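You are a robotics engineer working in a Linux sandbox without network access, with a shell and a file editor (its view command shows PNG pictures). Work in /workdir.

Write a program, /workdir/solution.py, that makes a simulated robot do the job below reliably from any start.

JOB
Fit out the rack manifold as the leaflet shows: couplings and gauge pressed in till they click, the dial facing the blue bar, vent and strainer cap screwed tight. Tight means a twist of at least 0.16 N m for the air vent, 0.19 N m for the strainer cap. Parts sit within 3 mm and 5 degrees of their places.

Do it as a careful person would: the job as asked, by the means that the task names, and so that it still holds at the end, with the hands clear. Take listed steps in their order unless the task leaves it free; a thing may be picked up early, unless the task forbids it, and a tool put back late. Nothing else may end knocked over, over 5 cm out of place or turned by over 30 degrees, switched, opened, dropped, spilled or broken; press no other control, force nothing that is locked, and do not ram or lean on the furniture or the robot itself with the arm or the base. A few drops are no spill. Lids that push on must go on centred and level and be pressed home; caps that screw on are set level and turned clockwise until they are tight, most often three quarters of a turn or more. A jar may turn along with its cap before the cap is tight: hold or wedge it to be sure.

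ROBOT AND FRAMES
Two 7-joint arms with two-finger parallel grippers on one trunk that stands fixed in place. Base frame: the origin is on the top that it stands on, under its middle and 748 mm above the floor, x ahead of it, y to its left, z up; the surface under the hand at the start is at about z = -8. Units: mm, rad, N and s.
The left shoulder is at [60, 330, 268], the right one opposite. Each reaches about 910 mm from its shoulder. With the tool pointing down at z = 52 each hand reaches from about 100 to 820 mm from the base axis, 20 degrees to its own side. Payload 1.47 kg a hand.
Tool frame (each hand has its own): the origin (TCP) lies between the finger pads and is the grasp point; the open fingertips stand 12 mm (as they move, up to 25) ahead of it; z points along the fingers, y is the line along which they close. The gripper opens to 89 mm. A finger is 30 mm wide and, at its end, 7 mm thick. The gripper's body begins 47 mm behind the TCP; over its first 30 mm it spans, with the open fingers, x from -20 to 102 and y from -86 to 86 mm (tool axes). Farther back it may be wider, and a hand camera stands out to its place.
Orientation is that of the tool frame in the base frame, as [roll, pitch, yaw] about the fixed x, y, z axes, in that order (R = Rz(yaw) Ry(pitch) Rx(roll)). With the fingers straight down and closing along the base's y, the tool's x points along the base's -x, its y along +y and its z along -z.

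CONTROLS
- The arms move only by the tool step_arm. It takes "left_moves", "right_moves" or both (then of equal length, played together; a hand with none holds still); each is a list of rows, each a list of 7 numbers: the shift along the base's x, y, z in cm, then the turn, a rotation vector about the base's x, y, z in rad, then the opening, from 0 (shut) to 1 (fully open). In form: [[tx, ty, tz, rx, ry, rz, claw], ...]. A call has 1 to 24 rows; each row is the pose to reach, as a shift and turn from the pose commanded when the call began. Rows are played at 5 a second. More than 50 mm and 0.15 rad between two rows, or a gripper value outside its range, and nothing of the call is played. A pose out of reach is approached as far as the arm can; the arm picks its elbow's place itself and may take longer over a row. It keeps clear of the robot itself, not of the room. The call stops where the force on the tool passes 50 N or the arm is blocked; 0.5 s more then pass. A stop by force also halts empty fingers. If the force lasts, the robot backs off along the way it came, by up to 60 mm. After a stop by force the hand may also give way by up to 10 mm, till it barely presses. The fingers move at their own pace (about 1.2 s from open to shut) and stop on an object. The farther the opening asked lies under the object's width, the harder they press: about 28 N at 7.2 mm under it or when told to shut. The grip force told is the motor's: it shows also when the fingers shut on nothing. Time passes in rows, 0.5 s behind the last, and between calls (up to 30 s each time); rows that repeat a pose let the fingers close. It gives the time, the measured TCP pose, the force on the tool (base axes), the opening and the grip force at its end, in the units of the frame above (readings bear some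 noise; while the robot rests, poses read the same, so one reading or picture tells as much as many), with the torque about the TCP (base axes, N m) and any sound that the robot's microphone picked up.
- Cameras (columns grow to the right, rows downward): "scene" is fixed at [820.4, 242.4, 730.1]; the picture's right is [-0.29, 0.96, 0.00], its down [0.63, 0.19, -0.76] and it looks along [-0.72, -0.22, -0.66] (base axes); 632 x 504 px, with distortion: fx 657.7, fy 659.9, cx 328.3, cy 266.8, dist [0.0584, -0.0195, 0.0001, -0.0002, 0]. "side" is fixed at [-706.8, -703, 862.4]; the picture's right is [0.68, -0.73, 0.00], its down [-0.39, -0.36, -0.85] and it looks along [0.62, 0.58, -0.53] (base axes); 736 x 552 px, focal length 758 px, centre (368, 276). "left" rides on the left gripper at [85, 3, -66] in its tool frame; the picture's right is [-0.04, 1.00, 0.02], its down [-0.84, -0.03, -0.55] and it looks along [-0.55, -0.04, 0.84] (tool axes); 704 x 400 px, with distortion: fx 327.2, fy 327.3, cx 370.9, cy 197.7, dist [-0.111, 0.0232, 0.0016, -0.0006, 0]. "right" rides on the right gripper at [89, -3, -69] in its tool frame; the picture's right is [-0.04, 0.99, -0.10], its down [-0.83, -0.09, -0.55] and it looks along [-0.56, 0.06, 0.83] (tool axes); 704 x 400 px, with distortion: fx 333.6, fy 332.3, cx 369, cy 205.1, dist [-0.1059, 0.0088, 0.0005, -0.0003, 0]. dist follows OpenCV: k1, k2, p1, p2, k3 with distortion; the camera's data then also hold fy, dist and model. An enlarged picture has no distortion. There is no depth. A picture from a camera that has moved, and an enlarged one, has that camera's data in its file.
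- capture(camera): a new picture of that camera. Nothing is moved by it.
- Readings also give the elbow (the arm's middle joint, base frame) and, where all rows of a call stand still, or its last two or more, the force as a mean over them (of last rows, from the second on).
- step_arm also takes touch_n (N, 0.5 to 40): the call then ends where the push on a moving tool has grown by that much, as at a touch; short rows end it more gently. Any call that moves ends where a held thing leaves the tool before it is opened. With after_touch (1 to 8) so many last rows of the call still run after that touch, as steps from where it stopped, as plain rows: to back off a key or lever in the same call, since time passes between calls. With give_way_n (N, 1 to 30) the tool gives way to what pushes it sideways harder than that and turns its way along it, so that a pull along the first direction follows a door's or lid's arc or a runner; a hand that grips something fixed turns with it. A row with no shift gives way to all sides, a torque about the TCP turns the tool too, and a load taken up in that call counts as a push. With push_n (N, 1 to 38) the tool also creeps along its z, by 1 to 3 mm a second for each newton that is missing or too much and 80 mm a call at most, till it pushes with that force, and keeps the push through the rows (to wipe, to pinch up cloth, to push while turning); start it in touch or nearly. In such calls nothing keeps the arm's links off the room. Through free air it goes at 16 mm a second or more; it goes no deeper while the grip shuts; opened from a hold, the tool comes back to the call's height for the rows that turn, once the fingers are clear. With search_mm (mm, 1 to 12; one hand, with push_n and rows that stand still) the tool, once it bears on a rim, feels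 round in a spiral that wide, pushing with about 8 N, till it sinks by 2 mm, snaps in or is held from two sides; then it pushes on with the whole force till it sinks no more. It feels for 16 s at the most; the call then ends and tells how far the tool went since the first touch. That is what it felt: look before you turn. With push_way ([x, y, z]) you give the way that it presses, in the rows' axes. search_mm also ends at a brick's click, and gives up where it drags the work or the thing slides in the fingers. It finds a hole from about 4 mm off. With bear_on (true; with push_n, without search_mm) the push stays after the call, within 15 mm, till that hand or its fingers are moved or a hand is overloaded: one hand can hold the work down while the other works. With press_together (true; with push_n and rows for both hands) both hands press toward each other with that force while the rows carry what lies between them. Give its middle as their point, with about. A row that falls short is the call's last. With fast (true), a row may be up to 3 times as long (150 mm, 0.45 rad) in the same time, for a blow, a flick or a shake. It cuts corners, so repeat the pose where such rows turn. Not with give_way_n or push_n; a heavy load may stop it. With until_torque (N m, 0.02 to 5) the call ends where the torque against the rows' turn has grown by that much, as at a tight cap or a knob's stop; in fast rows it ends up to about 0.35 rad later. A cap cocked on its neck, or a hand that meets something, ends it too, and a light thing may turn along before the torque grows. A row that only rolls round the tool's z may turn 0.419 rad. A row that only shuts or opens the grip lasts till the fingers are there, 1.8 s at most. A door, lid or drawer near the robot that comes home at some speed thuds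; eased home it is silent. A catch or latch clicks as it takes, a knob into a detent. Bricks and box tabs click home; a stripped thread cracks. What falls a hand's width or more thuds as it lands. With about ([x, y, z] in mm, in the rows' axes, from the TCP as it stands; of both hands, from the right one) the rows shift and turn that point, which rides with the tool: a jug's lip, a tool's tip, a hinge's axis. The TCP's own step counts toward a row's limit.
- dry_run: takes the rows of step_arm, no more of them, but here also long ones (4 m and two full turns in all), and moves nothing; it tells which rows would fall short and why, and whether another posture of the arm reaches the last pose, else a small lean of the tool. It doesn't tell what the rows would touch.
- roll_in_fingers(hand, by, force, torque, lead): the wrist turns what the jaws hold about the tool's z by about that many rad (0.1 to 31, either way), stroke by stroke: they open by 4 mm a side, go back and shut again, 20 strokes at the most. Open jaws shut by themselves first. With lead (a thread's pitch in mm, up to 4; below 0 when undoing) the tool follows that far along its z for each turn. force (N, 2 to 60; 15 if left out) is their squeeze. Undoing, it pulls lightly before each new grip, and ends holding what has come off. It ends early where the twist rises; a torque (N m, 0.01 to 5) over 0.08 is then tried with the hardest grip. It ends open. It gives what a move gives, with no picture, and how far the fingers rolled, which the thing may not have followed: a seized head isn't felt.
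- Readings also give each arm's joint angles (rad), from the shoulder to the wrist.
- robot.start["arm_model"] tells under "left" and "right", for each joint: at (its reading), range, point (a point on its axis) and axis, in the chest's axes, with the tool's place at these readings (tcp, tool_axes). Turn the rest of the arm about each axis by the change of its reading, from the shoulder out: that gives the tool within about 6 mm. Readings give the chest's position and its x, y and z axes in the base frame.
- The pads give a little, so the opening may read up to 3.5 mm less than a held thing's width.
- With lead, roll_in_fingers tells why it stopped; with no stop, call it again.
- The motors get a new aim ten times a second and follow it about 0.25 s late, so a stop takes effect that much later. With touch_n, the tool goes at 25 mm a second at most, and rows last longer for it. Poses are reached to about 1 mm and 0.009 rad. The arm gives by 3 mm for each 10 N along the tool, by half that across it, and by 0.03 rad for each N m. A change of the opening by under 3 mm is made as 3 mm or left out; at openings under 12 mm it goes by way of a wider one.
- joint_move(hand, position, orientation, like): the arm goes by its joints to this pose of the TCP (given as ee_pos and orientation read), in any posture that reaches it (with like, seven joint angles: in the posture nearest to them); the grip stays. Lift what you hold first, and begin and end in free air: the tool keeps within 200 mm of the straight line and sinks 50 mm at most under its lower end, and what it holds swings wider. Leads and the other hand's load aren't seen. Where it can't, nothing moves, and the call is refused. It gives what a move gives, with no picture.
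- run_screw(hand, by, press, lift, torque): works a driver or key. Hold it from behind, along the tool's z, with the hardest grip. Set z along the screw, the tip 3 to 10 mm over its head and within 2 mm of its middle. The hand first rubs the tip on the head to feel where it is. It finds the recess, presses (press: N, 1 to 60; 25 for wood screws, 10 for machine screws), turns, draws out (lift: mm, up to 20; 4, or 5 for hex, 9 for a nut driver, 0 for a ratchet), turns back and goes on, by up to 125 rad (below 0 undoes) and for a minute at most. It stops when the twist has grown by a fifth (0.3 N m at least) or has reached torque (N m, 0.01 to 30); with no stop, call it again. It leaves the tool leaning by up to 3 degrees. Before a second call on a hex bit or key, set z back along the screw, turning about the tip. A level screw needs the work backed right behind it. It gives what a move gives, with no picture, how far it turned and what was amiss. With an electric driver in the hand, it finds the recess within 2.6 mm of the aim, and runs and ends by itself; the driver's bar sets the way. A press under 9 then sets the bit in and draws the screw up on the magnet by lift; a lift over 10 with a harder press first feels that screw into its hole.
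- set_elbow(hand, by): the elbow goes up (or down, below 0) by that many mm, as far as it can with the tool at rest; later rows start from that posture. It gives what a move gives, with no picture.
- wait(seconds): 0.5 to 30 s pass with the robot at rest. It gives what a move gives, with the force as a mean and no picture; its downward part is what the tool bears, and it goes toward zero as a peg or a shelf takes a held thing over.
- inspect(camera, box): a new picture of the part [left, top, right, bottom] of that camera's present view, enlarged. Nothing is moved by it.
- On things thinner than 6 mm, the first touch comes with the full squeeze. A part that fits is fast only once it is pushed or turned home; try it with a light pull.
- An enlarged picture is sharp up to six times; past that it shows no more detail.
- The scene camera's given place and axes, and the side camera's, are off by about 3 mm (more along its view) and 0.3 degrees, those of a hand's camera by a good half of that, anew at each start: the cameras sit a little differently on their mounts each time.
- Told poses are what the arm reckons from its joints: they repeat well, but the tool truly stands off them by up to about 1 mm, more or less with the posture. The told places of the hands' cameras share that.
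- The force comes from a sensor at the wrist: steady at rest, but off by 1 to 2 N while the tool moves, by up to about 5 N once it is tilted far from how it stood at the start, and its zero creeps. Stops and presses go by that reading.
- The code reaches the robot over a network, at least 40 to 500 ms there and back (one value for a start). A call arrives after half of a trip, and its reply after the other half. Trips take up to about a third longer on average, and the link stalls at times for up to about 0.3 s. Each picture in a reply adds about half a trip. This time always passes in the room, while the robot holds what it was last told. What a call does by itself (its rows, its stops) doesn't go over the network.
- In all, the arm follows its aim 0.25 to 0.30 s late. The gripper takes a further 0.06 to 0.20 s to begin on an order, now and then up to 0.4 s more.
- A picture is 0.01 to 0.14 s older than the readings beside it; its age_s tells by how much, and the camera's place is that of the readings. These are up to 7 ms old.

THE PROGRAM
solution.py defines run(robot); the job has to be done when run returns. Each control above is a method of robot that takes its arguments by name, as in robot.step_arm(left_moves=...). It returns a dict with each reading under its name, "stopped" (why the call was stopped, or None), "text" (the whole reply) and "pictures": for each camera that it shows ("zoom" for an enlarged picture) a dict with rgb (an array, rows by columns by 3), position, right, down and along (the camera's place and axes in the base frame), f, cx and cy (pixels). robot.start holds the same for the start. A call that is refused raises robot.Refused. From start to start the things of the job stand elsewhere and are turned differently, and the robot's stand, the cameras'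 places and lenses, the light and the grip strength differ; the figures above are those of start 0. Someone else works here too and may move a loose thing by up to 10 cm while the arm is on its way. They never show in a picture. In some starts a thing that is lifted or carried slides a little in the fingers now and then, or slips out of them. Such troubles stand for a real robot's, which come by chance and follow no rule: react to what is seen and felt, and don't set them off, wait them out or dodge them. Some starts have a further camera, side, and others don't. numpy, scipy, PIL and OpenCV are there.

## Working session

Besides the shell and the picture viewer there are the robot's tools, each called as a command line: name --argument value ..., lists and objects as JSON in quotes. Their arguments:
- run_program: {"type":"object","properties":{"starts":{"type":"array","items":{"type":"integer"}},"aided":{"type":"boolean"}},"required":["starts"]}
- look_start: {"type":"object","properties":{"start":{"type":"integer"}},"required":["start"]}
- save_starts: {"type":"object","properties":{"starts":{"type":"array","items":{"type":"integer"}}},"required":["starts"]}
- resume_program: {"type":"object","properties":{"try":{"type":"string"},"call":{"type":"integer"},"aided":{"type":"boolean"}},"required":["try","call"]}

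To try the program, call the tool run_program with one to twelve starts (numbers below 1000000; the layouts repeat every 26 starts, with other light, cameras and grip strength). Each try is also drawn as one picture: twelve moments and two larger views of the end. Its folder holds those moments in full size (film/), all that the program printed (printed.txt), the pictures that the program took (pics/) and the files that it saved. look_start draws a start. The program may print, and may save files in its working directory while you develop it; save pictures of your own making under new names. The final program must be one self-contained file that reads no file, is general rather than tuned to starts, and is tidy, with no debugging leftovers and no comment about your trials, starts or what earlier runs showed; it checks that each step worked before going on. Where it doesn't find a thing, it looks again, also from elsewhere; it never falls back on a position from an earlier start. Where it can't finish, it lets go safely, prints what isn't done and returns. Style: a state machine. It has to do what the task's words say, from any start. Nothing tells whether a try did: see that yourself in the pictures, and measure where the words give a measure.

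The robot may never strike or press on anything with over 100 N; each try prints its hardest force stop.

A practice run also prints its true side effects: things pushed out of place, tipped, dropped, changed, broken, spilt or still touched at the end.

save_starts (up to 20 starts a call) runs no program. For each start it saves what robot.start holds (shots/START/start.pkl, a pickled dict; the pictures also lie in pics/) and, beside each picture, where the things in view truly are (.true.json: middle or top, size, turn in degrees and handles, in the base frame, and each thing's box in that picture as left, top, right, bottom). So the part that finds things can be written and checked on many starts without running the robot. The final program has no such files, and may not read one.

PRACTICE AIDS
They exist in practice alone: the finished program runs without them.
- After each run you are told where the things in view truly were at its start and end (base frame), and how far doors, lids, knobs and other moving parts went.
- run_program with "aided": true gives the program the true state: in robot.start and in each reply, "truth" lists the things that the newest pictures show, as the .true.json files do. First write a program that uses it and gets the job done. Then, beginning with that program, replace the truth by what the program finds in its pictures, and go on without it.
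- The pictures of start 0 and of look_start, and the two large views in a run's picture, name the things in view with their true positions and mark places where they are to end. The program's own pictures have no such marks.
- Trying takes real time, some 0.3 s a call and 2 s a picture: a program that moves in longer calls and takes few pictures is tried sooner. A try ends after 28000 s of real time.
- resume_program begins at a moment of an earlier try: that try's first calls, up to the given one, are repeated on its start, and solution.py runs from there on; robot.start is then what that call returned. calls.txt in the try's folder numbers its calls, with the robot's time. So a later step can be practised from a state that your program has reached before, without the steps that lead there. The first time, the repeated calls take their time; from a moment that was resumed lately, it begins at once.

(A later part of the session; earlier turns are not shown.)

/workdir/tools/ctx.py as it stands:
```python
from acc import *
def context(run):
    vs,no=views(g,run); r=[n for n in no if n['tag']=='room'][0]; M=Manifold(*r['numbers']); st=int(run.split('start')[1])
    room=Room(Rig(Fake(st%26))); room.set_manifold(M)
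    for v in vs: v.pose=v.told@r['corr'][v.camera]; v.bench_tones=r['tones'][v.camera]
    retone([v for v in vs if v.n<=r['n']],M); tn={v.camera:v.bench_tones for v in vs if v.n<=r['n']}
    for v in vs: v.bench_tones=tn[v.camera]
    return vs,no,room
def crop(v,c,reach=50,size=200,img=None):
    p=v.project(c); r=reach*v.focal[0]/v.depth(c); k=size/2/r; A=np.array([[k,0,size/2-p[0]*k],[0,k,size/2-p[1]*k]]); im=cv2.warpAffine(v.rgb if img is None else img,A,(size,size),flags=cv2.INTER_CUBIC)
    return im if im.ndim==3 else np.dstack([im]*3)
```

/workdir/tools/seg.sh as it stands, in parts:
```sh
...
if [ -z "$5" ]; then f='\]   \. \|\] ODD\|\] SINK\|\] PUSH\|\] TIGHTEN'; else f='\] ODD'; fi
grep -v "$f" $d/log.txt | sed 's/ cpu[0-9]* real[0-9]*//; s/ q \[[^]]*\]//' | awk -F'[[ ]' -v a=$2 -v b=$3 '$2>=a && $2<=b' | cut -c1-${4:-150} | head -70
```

```bash
cd /workdir; d=$(ls -d runs/*044_start239); grep -v '\] ODD' $d/log.txt | sed 's/ cpu[0-9]* real[0-9]*//' | awk -F'[[ ]' '$2>=462 && $2<=496' | cut -c1-260 | head -70; cat $d/printed.txt | tail -20
```

```text
[462 1045s]   . step_ r  [305.9, -365.0, 104.0] F [0.0, -0.3, 0.0] T [0.02, 0.0, 0.02] w 53.6 0.1 q [-1.96 -1.16  1.3   2.64 -2.   -1.33  2.32]  
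[463 1049s]   . step_ r  [306.8, -364.5, 103.9] F [0.4, -0.4, 0.4] T [0.04, 0.06, 0.01] w 53.6 0.1 q [-1.68 -0.29  1.36  2.49 -2.72 -0.75 -1.26]  
[464 1051s]   . step_ r  [306.7, -364.5, 103.9] F [0.1, -0.5, 0.8] T [0.02, 0.03, -0.01] w 43.2 27.9 q [-1.68 -0.29  1.36  2.49 -2.72 -0.75 -1.26]  
[465 1060s]   . step_ r {'until_torque': 0.11399999999999999} [306.6, -364.4, 102.9] F [-0.2, -0.2, 0.5] T [0.05, 0.07, -0.01] w 43.2 27.6 q [-1.96 -1.14  1.31  2.63 -2.01 -1.32  2.32]  
[465 1060s] STROKE 4.39 15.42 [-0.4  0.  -0.2] -0.02
[466 1061s]   . step_ r  [306.6, -364.5, 102.9] F [0.2, -0.5, 0.6] T [0.05, 0.04, 0.01] w 54.0 0.0 q [-1.97 -1.14  1.31  2.63 -2.01 -1.32  2.32]  
[467 1065s]   . step_ r  [306.2, -364.9, 102.9] F [0.3, -0.6, 0.8] T [0.08, 0.03, 0.01] w 54.0 0.0 q [-1.69 -0.29  1.36  2.5  -2.72 -0.75 -1.27]  
[468 1067s]   . step_ r  [306.2, -364.9, 103.0] F [0.2, -0.6, 1.3] T [0.07, 0.03, 0.02] w 43.2 28.2 q [-1.69 -0.29  1.36  2.5  -2.72 -0.75 -1.27]  
[469 1071s]   . step_ r {'until_torque': 0.11399999999999999} [306.8, -364.0, 102.4] F [-0.4, 1.0, 0.8] T [0.1, 0.04, -0.15] w 43.2 28.4 q [-1.94 -1.01  1.31  2.62 -2.07 -1.21  0.51] stopped in row 15 (right hand): the torque grew by the amount asked; the comm
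[469 1071s] STROKE 2.53 17.95 [-0.6  1.2  0.1] -0.16
[470 1073s]   . step_ r  [306.8, -364.0, 102.4] F [0.1, -0.8, 0.7] T [0.06, 0.04, 0.24] w 43.2 27.7 q [-1.94 -1.02  1.31  2.62 -2.06 -1.22  0.57]  
[470 1073s] TIGHTEN 0.08 0.23
[471 1075s]   . step_ r  [306.8, -363.9, 102.4] F [0.1, -0.8, 0.5] T [0.02, 0.01, 0.31] w 43.2 27.7 q [-1.94 -1.04  1.31  2.62 -2.06 -1.23  0.64]  
[471 1075s] TIGHTEN 0.15 0.3
[471 1075s] SCREWED 18.1 0.3
[472 1077s]   . step_ r  [306.8, -363.9, 102.4] F [0.1, -0.4, 0.4] T [0.05, 0.01, 0.02] w 53.2 0.0 q [-1.94 -1.04  1.31  2.62 -2.05 -1.24  0.64]  
[473 1079s]   . step_ r  [307.0, -363.8, 157.0] F [0.1, -0.4, 0.3] T [0.03, 0.0, 0.01] w 53.2 0.1 q [-1.91 -1.05  1.15  2.54 -2.19 -1.36  0.7 ]  
[473 1079s] STATE step_done cap
[473 1079s] STATE choose cap
[473 1079s] PLAN air vent [ 240.06 -605.56    4.74] lying right vent cost 3.19 z [-0.82  0.   -0.57] x [-0.57  0.    0.82] open 44.31
[473 1079s] STATE pick vent
[474 1081s]   . step_ r  [307.0, -363.9, 156.6] F [-0.1, -0.3, 0.4] T [0.03, -0.02, 0.01] w 44.4 0.1 q [-1.91 -1.05  1.16  2.54 -2.19 -1.36  0.7 ]  
[475 1084s]   . joint r  [381.3, -723.5, 389.4] F [-0.2, 0.0, 0.1] T [-0.02, -0.01, 0.02] w 44.4 0.0 q [-1.62 -0.54  0.56  2.55 -0.76 -0.18  0.7 ]  
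[476 1086s]   . joint r  [228.6, -613.1, 92.0] F [0.8, -0.9, 0.2] T [0.07, 0.11, 0.1] w 44.4 0.0 q [-1.41 -0.03  0.05  2.56  0.68  1.    0.69]  
[477 1086s] TRUE air vent [ 235.26 -606.46    4.74]
[478 1089s]   . step_ r  [223.1, -613.8, 92.0] F [0.4, -0.4, 0.3] T [0.02, 0.07, 0.06] w 44.4 0.0 q [-1.42 -0.06  0.04  2.59  0.71  0.98  0.71]  
[479 1092s]   . step_ r {'touch_n': 3.0} [223.5, -613.5, 34.9] F [0.5, -0.7, 0.1] T [0.06, 0.05, 0.09] w 44.4 0.1 q [-1.4   0.13  0.04  2.58  0.81  0.84  0.56]  
[480 1094s]   . step_ r {'touch_n': 3.0} [223.5, -613.8, 23.9] F [0.7, -1.0, 0.5] T [0.08, 0.12, 0.12] w 44.4 0.0 q [-1.39  0.16  0.04  2.58  0.84  0.81  0.54]  
[481 1096s]   . step_ r {'touch_n': 3.0} [223.2, -613.8, 18.6] F [0.6, -0.8, 0.6] T [0.05, 0.09, 0.1] w 44.4 0.1 q [-1.39  0.18  0.04  2.58  0.85  0.8   0.53] stopped in row 8 (right hand): the force on the tool changed by as much as was asked; the commanded p
[481 1096s] BENCH error -0.76
[482 1098s]   . step_ r {'touch_n': 3.0} [223.4, -613.4, 20.8] F [0.6, -0.9, 0.2] T [0.08, 0.08, 0.1] w 44.4 0.1 q [-1.39  0.17  0.04  2.58  0.84  0.8   0.53]  
[483 1100s]   . step_ r  [223.3, -613.5, 21.0] F [0.3, -0.9, 1.1] T [0.08, 0.06, 0.1] w 27.6 27.9 q [-1.39  0.17  0.04  2.58  0.84  0.8   0.53]  
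[483 1100s] TAKE miss [0.47 0.17 0.7 ] width 27.6 27.31
[484 1102s]   . step_ r  [223.5, -613.0, 91.8] F [0.9, -0.7, -0.6] T [0.05, 0.14, 0.11] w 27.6 28.1 q [-1.38 -0.06  0.01  2.59  0.71  0.98  0.71]  
[484 1102s] STATE insert vent
[485 1105s]   . joint r  [266.8, -552.6, 114.3] F [0.7, -0.8, 0.3] T [0.05, 0.1, 0.12] w 15.2 0.1 q [-1.24 -0.18  0.03  2.66  0.71  1.06 -0.58] stopped (right hand): the held thing left the tool; the commanded pose is now the measured one 
[485 1105s] SETBACK Setback the right arm was stopped: stopped (right hand): the held thing left the tool; the commanded pose is now the measured one
[485 1105s] STATE recover vent
[486 1106s]   . step_ r  [266.8, -552.9, 115.4] F [0.5, -0.5, 0.4] T [0.02, 0.06, 0.07] w 37.2 0.1 q [-1.24 -0.18  0.03  2.66  0.71  1.07 -0.58]  
[486 1106s] STATE find vent
[487 1109s]   . joint r  [299.7, -447.7, 137.0] F [0.7, -1.1, 1.2] T [0.06, 0.03, 0.01] w 37.2 0.0 q [-0.63 -0.24  0.02  2.55  0.2   1.23  0.94]  {'heard': 'thud'}
[488 1112s]   . joint r  [335.5, -401.4, 191.1] F [0.0, -0.6, 0.1] T [0.06, -0.01, -0.04] w 37.2 0.1 q [-0.01 -0.29  0.01  2.44 -0.31  1.38  2.45]  
[490 1115s]   . joint r  [304.9, -507.6, 224.4] F [0.2, -1.0, 0.0] T [0.12, 0.02, -0.06] w 37.2 0.0 q [-0.24 -0.38 -0.07  2.44 -0.44  1.39  2.19]  
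[492 1118s]   . joint r  [304.5, -508.3, 414.1] F [-0.4, -0.3, 0.4] T [0.03, -0.07, 0.01] w 37.2 0.1 q [-0.26 -0.39 -0.01  1.92 -0.42  1.88  1.99]  
[494 1122s]   . joint r  [303.5, -605.5, 167.5] F [0.3, -0.1, 0.4] T [-0.02, 0.02, 0.0] w 37.2 0.2 q [-0.6   0.04 -0.17  2.15 -0.12  1.34  1.44]  
[496 1125s]   . joint r  [367.5, -496.6, 149.6] F [0.0, 0.1, 0.1] T [0.01, 0.0, -0.01] w 37.2 0.1 q [-0.26  0.07  0.13  2.28 -0.59  1.37  1.58]  
Not done: vent (the air vent was not found)
```

```bash
cd /workdir; cat src/70_room.py src/80_survey.py
```

```text
# ----------------------------------------------------------------------------
# What is known of the room
# ----------------------------------------------------------------------------
MAP_PITCH = 4.0
TALLEST_THING = 295.0
TALLEST_STRAY = 150.0


class Room:
    """The bench with the manifold, the parts and whatever else stands on it."""

    def __init__(self, rig):
        self.stand = stand_solids(rig.arms.values())
        self.plates = foot_plates(rig.arms.values())
        self.bench = -7.0
        self.manifold = None
        self.leaflet = []
        self.loose = []
        self.carried = []
        self.in_ports = {}
        self.cells = lattice([-400, -1100], [1100, 1100], MAP_PITCH, self.bench)
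        self.bare = np.zeros(self.cells.shape[:2], bool)
        self.unknown = [Box(np.eye(4), [260, -2000, -50], [2000, 2000, TALLEST_THING]),
                        Box(np.eye(4), [-2000, -2000, -50], [2000, 2000, TALLEST_STRAY])]

    def set_manifold(self, manifold):
        for part in self.loose:
            part.pose = shifted(part.pose, (manifold.pose[2, 3] - self.bench) * UP)
        self.manifold = manifold
        self.cells[..., 2] = self.bench = manifold.pose[2, 3]

    def coloured_fixtures(self):
        return ([(solid, "any") for solid in self.stand + self.leaflet]
                + (self.manifold.coloured_solids() if self.manifold else []))

    def fixtures(self):
        return [solid for solid, _ in self.coloured_fixtures()]

    def cover(self, view, loose=None):
        """Where the fixtures, the fitted parts and some loose ones (else those that are askew) stand in a picture."""
        loose = [part for part in self.loose if part.is_askew] if loose is None else loose
        parts = [item for part in (*self.in_ports.values(), *loose) for item in part.coloured_solids(2)]
        return Cover(view, self.coloured_fixtures() + parts + [(plate, "dark") for plate in self.plates], self.bench)

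    def things(self, without=None):
        """All that stands on the bench."""
        parts = [part for part in (*self.loose, *self.in_ports.values()) if part is not without]
        return self.fixtures() + self.unknown + [solid for part in parts for solid in part.solids(1.0)]

    def solids(self, without=None):
        """All that a hand has to keep clear of."""
        return self.things(without) + [Box(np.eye(4), [-2000, -2000, -500], [2000, 2000, self.bench])]

    def map_bench(self, view, cover):
        """Marks where a picture shows the bare bench."""
        bright = view.tones()[2] > view.bench_tones[2] - 0.8
        shown = (view.colours["bench"] > 200) & bright & np.isinf(cover.depth)
        self.bare |= view.flat(cv2.erode(shown.astype(np.uint8), disc(1)), self.cells) > 0

    def is_bare(self, places):
        return sample(self.bare * 1.0, (places - self.cells[0, 0])[..., 1::-1] / MAP_PITCH) > 0.5

    def hazard(self, places):
        """How bad it would be if a part fell from each place: least from low over the bare bench."""
        return 1 + (places[..., 2] / 200) ** 2 + 2 * ~self.is_bare(places)

    def find_leaflet(self):
        """The leaflet leans back from the longest straight edge that ends the bare bench behind the red bar."""
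        grid = lattice([-600, 60], [600, 420], MAP_PITCH, 0)
        edges = []
        for angle in np.arange(-0.4, 0.4, 0.02):
            frame = turned(self.manifold.pose, angle * UP)
            bare = self.is_bare(carry(frame, grid))
            blocked = ndimage.uniform_filter1d(bare * 1.0, 25, axis=1, origin=-12) < 0.1
            counts = (bare[:, :-27] & ~bare[:, 2:-25] & blocked[:, 2:-25]).sum(0)
            column = int(counts.argmax())
            edges.append((counts[column], frame, column, ndimage.binary_closing(~bare[:, column + 4], iterations=2)))
        count, frame, column, covered = max(edges, key=lambda edge: edge[0])
        DBG.log("leaflet", count * MAP_PITCH, grid[0, column, 1])  #DBG
        if count * MAP_PITCH > 200:
            runs = ndimage.label(covered)[0]
            ends = grid[runs == np.bincount(runs)[1:].argmax() + 1, 0, 0][[0, -1]]
            width = min(np.ptp(ends), 480)
            face = frame @ pose_of(turn(-np.radians(30) * EX), [0, grid[0, column, 1], 0])
            self.leaflet = [Box(face, [ends[0] - 6, -3, -60], [ends[1] + 6, 0.4 * width, 0.74 * width + 10])]

    def footprint(self, solids, spare):
        """The cells that lie under or near the solids."""
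        marked = np.zeros(self.bare.shape, np.uint8)
        for solid in solids:
            low, high = ((solid.centre + side * solid.extent - self.cells[0, 0]) / MAP_PITCH for side in (-1, 1))
            window = tuple(slice(max(int(low[k]), 0), max(int(high[k]) + 2, 0)) for k in (0, 1))
            for height in (0, 10, 30, 55, 95):
                marked[window] |= solid.distance(self.cells[window] + height * UP) < MAP_PITCH / 2
        return cv2.dilate(marked, disc(int(spare / MAP_PITCH))) > 0

    def map_unknown(self):
        """Takes all that is neither known nor seen to be bare for an obstacle; the wider, the taller."""
        unknown = (~self.bare & ~self.footprint(self.fixtures() + self.plates, 24)).astype(np.uint8)
        self.unknown = []
        for radius, height in ((2, 60), (7, TALLEST_STRAY if self.leaflet else TALLEST_THING)):
            marked = cv2.morphologyEx(unknown, cv2.MORPH_OPEN, disc(radius)) > 0
            self.unknown.append(Heap(marked, self.cells[0, 0], MAP_PITCH, self.bench + height))

    def seated(self, port, angle=0.0):
        """A part as it stands in its port before it is fastened."""
        kind, scale = STEPS[port], self.manifold.scale
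        return Part(kind, scale, pose_of(turn(angle * UP), self.manifold.mouth(port) - kind.entry * scale * UP))

    def forget(self, part):
        self.loose, self.carried = ([known for known in parts if known is not part] for parts in (self.loose, self.carried))
        self.in_ports = {port: known for port, known in self.in_ports.items() if known is not part}

    def lacking(self, kind):
        """How many parts of a kind are not accounted for."""
        known = [*self.loose, *self.in_ports.values(), *self.carried]
        return list(STEPS.values()).count(kind) - sum(part.kind is kind for part in known)

    def note_parts(self, sights, wanted=None):
        """Brings the list of loose parts up to date with pictures, each a view and its cover.

        Gives the parts that they show. Parts of the kind `wanted` are looked for even if none is lacking.
        """
        fixtures = self.fixtures()
        matches = {part: support(part, sights)[1] for part in self.loose}
        self.loose = [part for part, match in matches.items() if match is None or match > 0.3]
        kinds = [kind for kind in dict.fromkeys(STEPS.values()) if kind is wanted or self.lacking(kind) > 0]
        candidates = []
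        for view, cover in sights:
            guesses = [part for part in self.loose if view.shows(part.centre)]
            guesses += [guess for kind in kinds for guess in spot_parts(view, cover, kind, self.manifold.scale, self.bench)
                        if norm(guess.centre - self.manifold.pose[:3, 3]) < 700]
            for guess in guesses:
                part = confirm_part(view, cover, guess, fixtures)
                gain, match = support(part, sights) if part else (0, 0)
                if gain > 0 and (match is None or match > 0.5):
                    likely = guess in self.loose or part.rest == part.kind.rests[0]
                    candidates.append((gain * (1 if likely else 0.75), part))
        shown = []
        for _, part in sorted(candidates, key=lambda candidate: -candidate[0]):
            sight = (part.centre - sights[0][0].eye)[None]
            hidden = len(sights) == 1 and any(np.isfinite(solid.hit(sights[0][0].eye, sight)[0])
                                              for better in shown for solid in better.solids())
            if hidden or any(part.collides_with(better) for better in shown):
                continue
            same = [known for known in self.loose if known not in shown and (
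                norm(known.centre - part.centre) < 32 if known.kind is part.kind else known.collides_with(part))]
            if same or self.lacking(part.kind) > 0:
                known = min(same, key=lambda known: norm(known.centre - part.centre), default=part)
                changed = known.kind is not part.kind or norm(known.at(0) - part.at(0)) > 5 + 2 * part.doubt
                if changed or part.doubt < 1.3 * known.doubt:
                    known.kind, known.pose, known.doubt = part.kind, part.pose, part.doubt
                known.marks = part.marks  #DBG
                self.loose += [] if same else [part]
                shown.append(known)
        self.bare |= self.footprint([solid for part in shown for solid in part.solids()], 16)
        return shown

    def take_in(self, views, wanted=None):
        """Learns from pictures of the same moment. Gives the loose parts that they show."""
        sights = [(view, self.cover(view)) for view in views]
        shown = self.note_parts(sights, wanted)
        for sight in sights:
            self.map_bench(*sight)
        self.map_unknown()
        return shown

    def traces_of(self, kind, view):
        """Places on the bench above which a picture shows a kind's colour, where nothing is known to have it."""
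        cover = self.cover(view, self.loose)
        pixels = blots(view, cover, kind.mark[0], kind.mark[2], self.bench)
        if not len(pixels):
            return []
        column, row = pixels.round().astype(int).T
        depths = np.minimum(cover.depth[row, column], view.depth(view.on_level(pixels, self.bench))) - kind.girth
        places = (view.eye + view.rays(pixels) * depths[:, None]) * [1, 1, 0] + self.bench * UP
        return list(places[clearance(self.unknown, places[:, None], 0.0) > 10])

    def is_credible(self, part, sights):
        """Whether pictures bear a part out, and something holds it up."""
        (gain, match), balls = support(part, sights), part.balls()
        DBG.log("CREDIBLE", gain / len(sights) / part.kind.mark[2], match, clearance(self.solids(), balls[:, :3], balls[:, 3]))  #DBG
        return (gain > 0.25 * len(sights) * part.kind.mark[2] and (match is None or match > 0.79)
                and clearance(self.solids(), balls[:, :3], balls[:, 3]) < 12)

    def plain_rest(self, stray, sights):
        """The part at a plain rest on the bench, if that fits the pictures about as well as a stray pose; else None."""
        kind, place = stray.kind, np.r_[stray.centre[:2], self.bench]
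        guesses = [resting(kind, stray.scale, rest, place, heading(stray.pose[:3, axis]), kind.length / 2)
                   for rest, axis in (("lying", 2), ("standing", 0))]
        part = max((fit_on_bench(guess, sights) for guess in guesses), key=lambda fit: likeness(fit, sights))
        cosine = part.pose[:3, 2] @ stray.pose[:3, 2]
        aligned = abs(cosine) > 0.9 if kind is CAP else cosine > 0.985
        DBG.log("STRAY", kind.name, stray.centre, stray.pose[:3, 2], aligned, np.round([likeness(part, sights) / likeness(stray, sights)], 2), norm(part.centre - stray.centre))  #DBG
        same = aligned and norm(part.centre - stray.centre) < 1 + 0.3 * kind.girth
        return part if same or 1.2 * likeness(part, sights) > likeness(stray, sights) else None

    def note_stray(self, kind, place, views):
        """Looks for a lacking part, however it may rest, in pictures from several sides of a place. Gives it, or None."""
        known = list(self.loose)
        part = next((part for part in self.take_in(views, kind) if part.kind is kind and part not in known), None)
        others = [other for other in self.loose if other is not part]
        sights = [(view, self.cover(view, others)) for view in views]
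        if len(views) > 2 and not (part and norm(part.centre - place) > 80):
            stray = locate_part(kind, self.manifold.scale, sights, place)
            if stray and self.is_credible(stray, sights):
                self.forget(part)
                part = self.plain_rest(stray, sights) or stray
                self.loose.append(part)
        if part and kind is CAP:
            if is_reversed(part, sights):
                part.pose = turned(part.pose, np.pi * part.pose[:3, 0], part.at(kind.mark[1]))
            part.is_askew |= bool(part.pose[2, 2] < 0.99)
        return part
# ----------------------------------------------------------------------------
# Looking about
# ----------------------------------------------------------------------------
FEWEST_DIAL_MARKS = 0.04
MOST_TRACES = 6  # that are examined in one search


class Misplaced(Setback):
    """A part is not where it was taken to be."""


class Scout:
    """Moves the arms, one at a time, and looks with their cameras."""

    def __init__(self, rig, room):
        self.rig, self.room = rig, room
        self.views = []  # of the survey

    def park(self, hand):
        posture = park_posture(self.rig.arms[hand])
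        place = self.rig.arms[hand].chain(posture[None])[2][0, :3, 3]
        if norm(self.rig.pose(hand)[:3, 3] - place) > 30:
            Planner(self.rig, hand, self.room.solids()).travel(posture)

    def go(self, hand, posture, pose, load=None):
        """Brings one hand to a pose, with the other arm out of the way."""
        self.park(other(hand))
        hazard = None if load is None else self.room.hazard
        Planner(self.rig, hand, self.room.solids(), load=load, hazard=hazard).travel(posture, pose)

    def look_at(self, target, distance, sights, hands=HANDS, rights=None):
        """A picture of a place, taken from the earliest of the directions `sights` that is easy to reach; or None."""
        rights = [level(angle) for angle in around(8)] if rights is None else rights
        cameras = np.array([pose_of(axes_from(-sight, right), target + distance * unit(sight))
                            for sight in sights for right in rights])
        options = []
        for hand in hands:
            planner = Planner(self.rig, hand, self.room.solids(), other_parked=True)
            poses = cameras @ inverse(self.rig.mounts[hand])
            index, postures, cost = planner.reach(poses)
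            cost += 2 * (index // len(rights)) / len(sights)
            options += [(cost[k], hand, postures[k], poses[index[k]]) for k in np.argsort(cost)[:2]]
        for _, hand, posture, pose in sorted(options, key=lambda option: option[0]):
            try:
                self.go(hand, posture, pose)
            except NoWay:
                continue
            return self.rig.look(hand)
        return None

    def look_down(self, target, distance, hands=HANDS):
        inward = -unit(target * [1, 1, 0])
        return self.look_at(target, distance, [UP + lean * inward for lean in (0, -0.3, 0.3, 0.7)], hands)

    def look_from(self, side, target, distance):
        return self.look_at(target, distance, [UP + lean * level(side) for lean in (0.6, 0.35)])

    def sees(self, part, view):
        """Whether a picture shows a loose part; if so, and if it rests plainly, its pose is taken from the picture."""
        if not view:
            return False
        sights = [(view, self.room.cover(view, []))]
        if part.is_askew:
            return (support(part, sights)[1] or 0) > 0.6
        part.doubt = np.inf
        if part not in self.room.take_in([view], part.kind):
            return False
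        if part.kind is CAP and (part.rest == "lying" or is_reversed(part, sights)):
            raise Misplaced(f"the {part.kind.name} does not stand on its rim")
        return True

    def sees_from_elsewhere(self, part):
        """Whether a look from above or from some side shows a loose part."""
        for side in (None, *(self.room.manifold.numbers[3] + around(4))):
            if part not in self.room.loose:
                break
            if self.sees(part, self.look_down(part.centre, 230) if side is None else self.look_from(side, part.centre, 250)):
                return True
        return False

    def examine(self, kind, place):
        """Looks from all sides at a place where a lacking part may be. Gives the part, or None."""
        target = place + 30 * UP
        views = [self.look_from(side, target, 230) for side in self.room.manifold.numbers[3] + around(4)]
        views = [view for view in views + [self.look_down(target, 230)] if view]
        return self.room.note_stray(kind, place, views) if views else None

    def look_for(self, kind, place):
        """Looks for a lacking part, first around a place and then all over the bench. Tells whether it was found."""
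        room = self.room
        place, lacking, examined = np.r_[place[:2], room.bench], room.lacking(kind), []
        looks = [(place, 330, None), (place, 520, None)]
        looks += [(place, 280, angle) for angle in room.manifold.numbers[3] + around(4)]
        looks += [(room.manifold.at([u, v, 0]), 380, None) for v in (-130, 130) for u in (-420, -140, 140, 420)]
        looks += [(np.array([x, y, room.bench]), 520, None) for y in (-600, 0, 600) for x in (550, 100)]
        for target, distance, side in looks if lacking else ():
            view = self.look_down(target, distance) if side is None else self.look_from(side, target, distance)
            if not view:
                continue
            known = list(room.loose)
            spotted = [part for part in room.take_in([view], kind) if part.kind is kind and part not in known]
            traces = sorted(room.traces_of(kind, view), key=lambda trace: norm(trace - place))
            for part in spotted:
                room.forget(part)
            for rank, spot in enumerate([np.r_[part.centre[:2], room.bench] for part in spotted] + traces):
                visits = sum(norm(spot - earlier) < 45 for earlier in examined)
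                if visits < 2 if rank < len(spotted) else not visits and len(examined) < MOST_TRACES:
                    examined.append(spot)
                    self.examine(kind, spot)
                if room.lacking(kind) < lacking:
                    break
            if room.lacking(kind) < lacking:
                return True
        return not lacking

    def sees_in_port(self, part, port):
        """Whether a look from above shows a part standing in its port."""
        view = self.look_down(part.centre, 210)
        if not view or (port in PORTS and see_mouth(view, self.room.manifold, port) is not None):
            return False
        DBG.log("IN PORT", patch_for(view, self.room.cover(view), part, 1.0).judge(part))  #DBG
        return patch_for(view, self.room.cover(view), part, 1.0).judge(part)[1] > 0.4

    def sees_dial_in_front(self, gauge):
        """Whether the dial is on the face that the gauge's x points to, rather than on the other."""
        marks = {}
        for side in (1, -1):
            sights = [turn(aside * UP) @ gauge.pose[:3, 0] * side + rise * UP for rise in (0.8, 1.1, 1.5)
                      for aside in (0, -0.35, 0.35)]
            view = self.look_at(gauge.at(gauge.kind.head[0]), 190, sights)
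            if view:
                marks[side] = dial_marks(view, gauge)
                DBG.log("DIAL marks", side, marks[side]); DBG.true_miss(gauge); DBG.note("dial", pose=gauge.pose, side=side)  #DBG
                if marks[side] > 2 * FEWEST_DIAL_MARKS:
                    break
        if not marks:
            raise Setback("no hand gets a look at the dial")
        return marks.get(1, FEWEST_DIAL_MARKS) > marks.get(-1, FEWEST_DIAL_MARKS)

    def first_views(self):
        """Pictures in which the manifold may show: from where the cameras stand, then from all around."""
        yield from (self.rig.look(camera) for camera in self.rig.lenses)
        for angle, radius in ((-0.5, 380), (0.5, 380), (0, 600), (-1.0, 600), (1.0, 600), (-1.6, 600), (1.6, 600)):
            view = self.look_down(radius * level(angle), 540)
            if view:
                yield view

    def calibrate(self, manifold, glimpses=None, height_doubt=20.0):
        """Settles the manifold's place, and each camera's seat and colour cast, by the pictures of the survey."""
        rig, views = self.rig, self.views
        manifold, corrections = adjust(manifold, views, glimpses or {}, height_doubt)
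        self.room.set_manifold(manifold)
        rig.corrections.update(corrections)
        around_it = manifold.at(lattice([-450, -200], [450, 120], 12, 0)).reshape(-1, 3)
        for camera in corrections:
            rig.bench_tones[camera] = bench_tones([view for view in views if view.camera == camera], around_it)
        for view in views:
            view.bench_tones = rig.bench_tones[view.camera]
        DBG.log("manifold", manifold.numbers * [1, 1, 1, 57.3, 100], {c: k[:3, 3] for c, k in corrections.items()})  #DBG

    def take_overviews(self):
        """Finds the manifold, and takes pictures from high above along it."""
        room, guesses = self.room, {}
        for view in self.first_views():
            guesses[view] = find_manifold(view, room.bench)
            scores = sorted(score for _, score in guesses.values())
            if len(scores) >= len(self.rig.lenses) and scores[-1] > (8.5 if scores[-2] > 7 else 10.3):
                break
        rough, score = max(guesses.values(), key=lambda guess: guess[1])
        if score <= 7:
            raise Setback("the manifold was not found")
        for stop in sorted(rough.at([(u, 0, 0) for u in (-370, -125, 125, 370)]), key=lambda stop: stop[1]):
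            view = self.look_down(stop, 540, [HANDS[int(stop[1] < 0)]])
            if view:
                guesses[view] = find_manifold(view, room.bench)
        for view, (guess, score) in guesses.items(): DBG.log("view", view.camera, score, guess and guess.numbers)  #DBG
        best = max(guesses.values(), key=lambda guess: guess[1])[0]
        self.views = list(guesses)
        self.calibrate(best, {view: guess for view, (guess, score) in guesses.items()
                              if score > 7 and norm(guess.mouth("vent") - best.mouth("vent")) < 25})

    def survey(self):
        """Finds the manifold, the leaflet and the parts, and calibrates the cameras on the manifold's ports."""
        room = self.room
        self.take_overviews()
        for view in self.views:
            if view.camera in HANDS:
                room.map_bench(view, room.cover(view))
        room.find_leaflet()
        room.map_unknown()
        for hand in sorted(HANDS, key=lambda hand: hand != self.views[-1].camera):
            for angle, u in zip(room.manifold.numbers[3] + around(4) + np.pi / 4, (-30, 70, -30, 70)):
                out = level(angle)
                view = self.look_at(room.manifold.at([u, 0, 60]), 230, [UP + lean * out for lean in (0.45, 0.2, 0)],
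                                    [hand], [np.cross(out, UP)])
                self.views += [view] if view else []
        self.calibrate(room.manifold)
        room.take_in([view for view in self.views if view.camera in HANDS])
```

```bash
cd /workdir; grep -h '\] refused' runs/*04[234]_start*/log.txt | sed 's/.*\] joint_move was refused: //' | sed 's/[0-9.]\+/N/g' | sort | uniq -c | sort -rn | cut -c1-300; d=$(ls -d runs/*04*_start234); grep -n 'refused\|posture off\|SETBACK' $d/log.txt | cut -c1-220
```

```text
     41 it found no way there; nothing moved
259:[202 428s cpu116 real713] refused [ 0.98 -0.03 -0.06  2.94 -0.24 -0.71  0.6 ] joint_move was refused: it found no way there; nothing moved
412:[305 623s cpu133 real880] posture off [ 0.47  0.   -0.47 -0.   -0.01 -0.    0.  ] [-0.92 -0.01  0.15  1.5  -0.19  1.7  -0.51]
485:[352 706s cpu138 real948] posture off [-0.45 -0.    0.44  0.    0.   -0.   -0.01] [ 0.36 -0.02  0.08  1.84 -0.19  1.56 -0.83]
726:[518 1032s cpu154 real1212] refused [ 0.27 -0.77 -0.78  3.04  0.59  0.82  2.63] joint_move was refused: it found no way there; nothing moved
730:[521 1047s cpu154 real1224] posture off [ 1.03 -0.9  -0.48 -0.35  1.6  -1.76 -1.59] [ 0.27 -0.77 -0.78  3.04  0.59  0.82  2.63]
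731:[521 1047s cpu154 real1224] refused [ 0.61 -0.66 -1.73  2.97  0.74  1.01  1.48] joint_move was refused: it found no way there; nothing moved
735:[524 1062s cpu154 real1238] posture off [ 0.21 -1.16 -0.13 -0.39  1.81 -1.8  -1.88] [ 0.61 -0.66 -1.73  2.97  0.74  1.01  1.48]
737:[525 1064s cpu154 real1240] SETBACK Setback the right arm was stopped: stopped (right hand): the force on the tool passed its limit at 68 N (the readings are from after the stop); the commanded pose is now the measur
742:[527 1068s cpu156 real1246] refused [ 0.88  0.14 -1.01  2.42  0.55  0.58  0.22] joint_move was refused: it found no way there; nothing moved
793:[565 1149s cpu160 real1309] posture off [-0.34  0.    0.35  0.   -0.01  0.    0.01] [-0.39  0.05 -0.04  1.44 -0.01  1.61  0.33]
961:[683 1390s cpu172 real1479] posture off [ 0.37  0.   -0.38 -0.    0.01  0.   -0.  ] [-0.54  0.02  0.05  1.52 -0.01  1.57 -0.13]
```

```bash
cd /workdir; d=$(ls -d runs/*04*_start234); sed -n '712,760p' $d/log.txt | sed 's/ cpu[0-9]* real[0-9]*//; s/ F \[[^]]*\] T \[[^]]*\]//' | cut -c1-210
```

```text
[508 1015s]   . joint r  [269.5, -821.3, 547.7] w 43.5 0.1 q [-0.48 -0.51 -0.64  2.11  1.18  0.4   1.12]  
[509 1017s]   . joint r  [457.7, -580.7, 266.9] w 43.5 0.1 q [ 0.6  -0.62 -0.91  2.46  1.8  -0.33  1.66]  
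[510 1019s]   . joint r  [197.0, -333.4, 92.9] w 43.5 0.1 q [ 1.68 -0.69 -1.18  2.82  2.41 -1.04  2.15]  
[511 1019s] TRUE air vent [ 199.   -343.52    5.13]
[512 1021s]   . step_ r  [197.6, -334.8, 92.7] w 43.5 0.1 q [ 1.67 -0.7  -1.18  2.82  2.41 -1.04  2.14]  
[513 1024s]   . step_ r {'touch_n': 3.0} [197.7, -334.1, 37.1] w 43.5 0.0 q [ 1.94 -0.56 -1.5   2.85  2.27 -0.8   2.24]  
[514 1026s]   . step_ r {'touch_n': 3.0} [197.5, -334.3, 25.6] w 43.5 0.0 q [ 2.02 -0.55 -1.6   2.85  2.23 -0.76  2.26]  
[515 1028s]   . step_ r {'touch_n': 3.0} [197.8, -334.3, 20.4] w 43.5 0.1 q [ 2.05 -0.55 -1.64  2.85  2.22 -0.74  2.28] stopped in row 7 (right hand): the force on the tool changed by as much as was asked; the 
[515 1028s] BENCH error -0.61
[516 1029s]   . step_ r {'touch_n': 3.0} [198.3, -335.0, 23.2] w 43.5 0.1 q [ 2.03 -0.55 -1.62  2.85  2.22 -0.76  2.27]  
[517 1030s]   . step_ r  [198.4, -334.9, 23.2] w 25.9 27.9 q [ 2.03 -0.55 -1.62  2.85  2.22 -0.76  2.27]  
[517 1030s] TAKE miss [-0.73  0.36 -0.22] width 25.9 26.49
[518 1032s]   . step_ r  [197.7, -335.2, 94.0] w 25.9 27.6 q [ 1.66 -0.68 -1.18  2.81  2.42 -1.03  2.13]  
[518 1032s] STATE insert vent
[518 1032s] refused [ 0.27 -0.77 -0.78  3.04  0.59  0.82  2.63] joint_move was refused: it found no way there; nothing moved
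[519 1038s]   . step_ r  [377.1, -316.7, 93.0] w 25.9 28.1 q [ 1.16 -0.77 -1.04  2.92  1.66 -0.38  2.37]  
[520 1043s]   . step_ r  [397.3, -280.4, 158.5] w 25.9 28.1 q [ 1.27 -1.47 -1.23  2.7   1.97 -0.64  1.36]  
[521 1047s]   . step_ r  [318.2, -263.3, 146.7] w 25.9 28.0 q [ 1.3  -1.67 -1.26  2.69  2.19 -0.94  1.04]  
[521 1047s] posture off [ 1.03 -0.9  -0.48 -0.35  1.6  -1.76 -1.59] [ 0.27 -0.77 -0.78  3.04  0.59  0.82  2.63]
[521 1047s] refused [ 0.61 -0.66 -1.73  2.97  0.74  1.01  1.48] joint_move was refused: it found no way there; nothing moved
[522 1053s]   . step_ r  [433.6, -332.1, 129.7] w 25.9 28.0 q [ 1.07 -1.58 -1.45  2.8   1.52 -0.47  1.22]  
[523 1058s]   . step_ r  [400.7, -334.3, 135.2] w 25.9 27.7 q [ 0.92 -1.84 -1.66  2.58  2.22 -0.57  0.01]  
[524 1062s]   . step_ r  [312.4, -295.4, 135.3] w 25.9 27.8 q [ 0.81 -1.83 -1.86  2.58  2.56 -0.79 -0.4 ]  
[524 1062s] posture off [ 0.21 -1.16 -0.13 -0.39  1.81 -1.8  -1.88] [ 0.61 -0.66 -1.73  2.97  0.74  1.01  1.48]
[525 1064s]   . joint r  [360.0, -316.6, 24.6] w 25.9 28.0 q [ 1.02 -1.24 -1.92  2.76  2.13 -0.07  0.07] stopped (right hand): the force on the tool passed its limit at 68 N (the readings are from after the sto
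[525 1064s] SETBACK Setback the right arm was stopped: stopped (right hand): the force on the tool passed its limit at 68 N (the readings are from after the stop); the commanded pose is now the measured one
[525 1064s] STATE recover vent
[525 1064s] STATE put_down vent
[526 1066s]   . joint r  [360.5, -318.0, 75.2] w 25.9 27.8 q [ 0.9  -1.24 -1.68  2.81  2.25 -0.18  0.14]  
[527 1068s]   . joint r  [407.4, -331.9, 104.6] w 25.9 27.9 q [ 0.91 -0.8  -1.4   2.86  2.46  0.2   0.31]  
[527 1068s] refused [ 0.88  0.14 -1.01  2.42  0.55  0.58  0.22] joint_move was refused: it found no way there; nothing moved
[528 1073s]   . step_ r  [496.8, -387.0, 137.9] w 25.9 27.5 q [ 1.06 -0.48 -1.32  2.64  1.16  0.22  0.37]  
[529 1078s]   . step_ r  [502.8, -368.5, 92.6] w 25.9 28.4 q [ 1.12  0.24 -1.25  2.4   0.71  0.64  0.1 ]  
[530 1080s]   . step_ r {'touch_n': 3.0} [502.9, -368.8, 48.2] w 25.9 27.9 q [ 0.91  0.38 -1.01  2.39  0.94  0.61 -0.07]  
[531 1083s]   . step_ r {'touch_n': 3.0} [503.1, -368.5, 27.3] w 25.9 27.6 q [ 0.83  0.44 -0.92  2.37  1.04  0.6  -0.16]  
[532 1085s]   . step_ r {'touch_n': 3.0} [503.2, -368.5, 22.9] w 25.9 28.2 q [ 0.82  0.45 -0.91  2.37  1.07  0.59 -0.18] stopped in row 8 (right hand): the force on the tool changed by as much as was asked; the
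[533 1087s]   . step_ r  [503.2, -368.5, 22.9] w 28.8 0.2 q [ 0.82  0.45 -0.91  2.37  1.07  0.58 -0.17]  
[534 1088s]   . step_ r  [503.2, -368.4, 22.9] w 44.2 0.1 q [ 0.82  0.45 -0.91  2.37  1.06  0.58 -0.15]  
[535 1090s]   . step_ r  [503.1, -368.8, 92.9] w 44.2 0.1 q [ 1.08  0.22 -1.22  2.4   0.66  0.62  0.14]  
[536 1090s] TRUE air vent [ 503.3  -357.57    5.13]
[536 1090s] STATE choose vent
[536 1090s] PLAN air vent [ 503.3  -357.57    5.13] lying right vent cost 3.36 z [-0.94  0.   -0.34] x [ 0.34  0.   -0.94] open 43.49
[536 1090s] STATE pick vent
[537 1094s]   . joint r  [500.6, -345.9, 77.3] w 44.2 0.0 q [ 0.18  0.26 -0.3   2.18  0.35  0.91 -1.17]  
[538 1096s]   . joint r  [513.0, -367.5, 141.7] w 44.2 0.0 q [-0.68  0.3   0.55  1.94  0.06  1.21 -2.52]  
[539 1097s]   . joint r  [513.4, -367.3, 92.0] w 44.2 0.1 q [-0.66  0.39  0.52  1.99  0.02  1.09 -2.5 ]  
[540 1097s] TRUE air vent [ 502.15 -357.36    5.13]
[541 1098s]   . step_ r  [512.6, -367.1, 91.7] w 44.2 0.0 q [-0.66  0.39  0.53  2.    0.02  1.09 -2.51]  
[542 1102s]   . step_ r {'touch_n': 3.0} [511.6, -368.1, 35.5] w 44.2 0.1 q [-0.63  0.5   0.49  2.02 -0.03  0.96 -2.49]  
```

```bash
cd /workdir; cat tools/jm.py; cat tools/build.py; ls tools exp; ls shots | head -30
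```

```text
import sys; sys.path.insert(0,'/workdir/tools')
from ctx import *
import re
rows=[]; REF=[]
for d in sorted(sum([glob.glob('/workdir/runs/%s*'%a) for a in (sys.argv[1:] or ['04'])],[])):
    T={int(l.split()[0]):float(l.split()[1]) for l in open(d+'/calls.txt')}; Q={}; last=None; st=int(d.split('start')[1])
    for l in open(d+'/log.txt'):
        m=re.match(r'\[(\d+) .*?\] refused \[(.*?)\]',l)
        if m: pend=(int(m[1]),np.array(m[2].split(),float)); last='ref'; continue
        m=re.match(r'\[(\d+) .*?\]   \. (\S+) (\S) .* w (\S+) \S+ q \[(.*?)\](.*)',l)
        if not m: last=None; continue
        n,c,h,q=int(m[1]),m[2],m[3],np.array(m[5].split(),float)
        if last=='ref': REF.append((st,n,h,Q[h],pend[1],float(m[4]),Q.get('lr'[h=='l'])))
        if c=='joint' and h in Q and 'stopped' not in m[6]: rows.append((st,n,h,Q[h],q,float(m[4]),T[n]-T[n-1],last==(n-1,'joint',h)))
        Q[h]=q; last=(n,c,h)
if __name__=='__main__':
  R=[r for r in rows if r[7]]; print(len(rows),len(R),len(REF)); rig=Rig(Fake(2)); A={h[0]:rig.arms[h] for h in HANDS}
  X=[]
  for r in R:
    P=A[r[2]].chain(np.linspace(r[3],r[4],21))[2]; L=norm(np.diff(P[:,:3,3],axis=0)); X.append([1,np.abs(r[4]-r[3]).max(),L.sum()/1000,L.max()*20/1000,norm(turn_between(P[:-1],P[1:])).sum()])
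  X=np.array(X); t=np.array([r[6] for r in R])
  f=lambda p:p[0]+np.maximum(np.maximum(p[1]*X[:,1],p[2]*X[:,2]),p[3])-t
  s=least_squares(f,[1,1,3,.5],loss='soft_l1',f_scale=.1); e=-s.fun; print(s.x,np.percentile(e,[0,1,10,50,90,97,99,100]))
  for k in np.argsort(-e)[:22]: r=R[k]; print(r[0],r[1],r[2],r[3],r[4],round(r[6],1),round(e[k],1),X[k,1:].round(2))
"""python3 tools/build.py [--final] [--upto NN] [--out file] [extra files]"""
import sys,glob,re,os
a=sys.argv[1:]; final='--final' in a; upto=99; out='/workdir/solution.py'
if final: a.remove('--final')
if '--upto' in a: i=a.index('--upto'); upto=int(a[i+1]); del a[i:i+2]
if '--out' in a: i=a.index('--out'); out=a[i+1]; del a[i:i+2]
txt=''
for f in sorted(glob.glob('/workdir/src/*.py')):
    if int(os.path.basename(f)[:2])>upto or (final and 'dbg' in f): continue
    txt+=open(f).read().rstrip('\n')+'\n\n\n'
for f in a: txt+=open(f).read()+'\n\n'
if final: txt=''.join(l for l in txt.splitlines(True) if not l.rstrip().endswith('#DBG'))
open(out,'w').write(txt.rstrip('\n')+'\n')
compile(txt,out,'exec')
exp:
b3.py
base.py
base2.py
drop.py
e1.py
e10.py
e11.py
e12.py
e13.py
e2.py
e20.py
e21.py
e22.py
e23.py
e3.py
e30.py
e31.py
e32.py
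e4.py
e40.py
e5.py
e6.py
e7.py
e8.py
e9.py
mk.sh
s1.py
s2.py

tools:
acc.py
acc2.py
at.py
build.py
cam.py
carry.py
carve.py
ctx.py
det1.py
ed.py
fitc.py
hall.py
hall2.py
held.py
hv.py
jm.py
leaf.py
lg.sh
loc.py
log.sh
lv.sh
manifolds.pkl
meas1.py
mock.py
mont.py
odd.py
oddv.py
off.py
ov.py
plan1.py
plot.py
pull.py
pv.py
res.py
res.sh
room_0.pkl
room_1.pkl
room_10.pkl
room_11.pkl
room_12.pkl
room_13.pkl
room_14.pkl
room_15.pkl
room_16.pkl
room_17.pkl
room_18.pkl
room_19.pkl
room_2.pkl
room_20.pkl
room_21.pkl
room_22.pkl
room_23.pkl
room_24.pkl
room_25.pkl
room_3.pkl
room_4.pkl
room_5.pkl
room_6.pkl
room_7.pkl
room_8.pkl
room_9.pkl
rooms.py
seg.sh
selfc.py
selfc2.py
selfc3.py
slips.py
stray.py
stray2.py
sum.sh
sv.py
t1.py
tight.py
touch.py
truth.py
why.py
why2.py
why3.py
0
1
10
11
12
13
14
15
16
17
18
19
2
20
21
22
23
24
25
26
27
3
30
32
33
37
39
4
42
46
```

```bash
cd /workdir; cat tools/ctx.py; cat tools/at.py; cat tools/why3.py | head -40
```

```text
from acc import *
def context(run):
    vs,no=views(g,run); r=[n for n in no if n['tag']=='room'][0]; M=Manifold(*r['numbers']); st=int(run.split('start')[1])
    room=Room(Rig(Fake(st%26))); room.set_manifold(M)
    for v in vs: v.pose=v.told@r['corr'][v.camera]; v.bench_tones=r['tones'][v.camera]
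    retone([v for v in vs if v.n<=r['n']],M); tn={v.camera:v.bench_tones for v in vs if v.n<=r['n']}
    for v in vs: v.bench_tones=tn[v.camera]
    return vs,no,room
def crop(v,c,reach=50,size=200,img=None):
    p=v.project(c); r=reach*v.focal[0]/v.depth(c); k=size/2/r; A=np.array([[k,0,size/2-p[0]*k],[0,k,size/2-p[1]*k]]); im=cv2.warpAffine(v.rgb if img is None else img,A,(size,size),flags=cv2.INTER_CUBIC)
    return im if im.ndim==3 else np.dstack([im]*3)
"""at.py RUN FROM TO [width] [n] : log lines of calls FROM..TO (n: without calls)"""
import sys,re,glob
d=sorted(glob.glob('/workdir/runs/%s'%sys.argv[1]) or glob.glob('/workdir/runs/*start%s'%sys.argv[1]))[-1]; a,b=map(int,sys.argv[2:4]); w=int(sys.argv[4]) if len(sys.argv)>4 else 170
for l in open(d+'/log.txt'):
    m=re.match(r'\[(\d+) ',l)
    if m and a<=int(m[1])<=b and not ('n' in sys.argv[5:] and ']   . ' in l):
        l=re.sub(r' \d+s cpu\d+ real\d+','',l.rstrip()); l=l.replace("{'touch_n': 3.0}",'t').replace('  . step_','.').replace('the force on the tool changed by as much as was asked','TOUCH'); l=re.sub(r'; the commanded pose.*?(\{|$)',r' \1',l); l=re.sub(r'stopped in row | \((left|right) hand\)','',l)
        if 'T' not in sys.argv[5:]: l=re.sub(r' T \[[^]]*\]','',l)
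        if 'q' not in sys.argv[5:]: l=re.sub(r' q \[[^]]*\]','',l)
        print(re.sub(' +',' ',l.replace(',',''))[:w])
from why2 import *
for l,c in ((1,(147,-301)),(24,(218,-29))):
    rig,room=load_room(l); p=min(room.loose,key=lambda p:norm(p.centre[:2]-c)); room.loose=[p]; print(l,p.kind.name,p.centre,p.pose[:3,2],carry(inverse(room.manifold.pose),[p.at(0),p.at(54)])/room.manifold.scale)
    gs=odd_grips(p,6000)
    for w in {x.width for x in gs}:
        G=[x for x in gs if x.width==w]
        poses=np.array([p.pose@x.hold for x in G]); P=Planner(rig,'left',room.solids(p),w+8); tg=np.minimum(P.tool_gap(poses),P.column_gap(poses)); print(' w',w,tg.max(),(tg>0).sum())
        for k in np.argsort(-tg)[:4]:
            B=P.placed(poses[[k]],P.tool)[0]; print('   ',k,poses[k][:3,2],poses[k][:3,1],G[k].hold[:3,3],P.column_gap(poses[[k]]))
            for i,s in enumerate(P.solids):
                d=s.distance(B)-P.tool[:,3]
                if d.min()<0: print('       hit',i,type(s).__name__,d.min().round(1),P.tool[d.argmin()])
        if tg.max()>0: report(rig,room,p,poses[tg>0],w+8)
```

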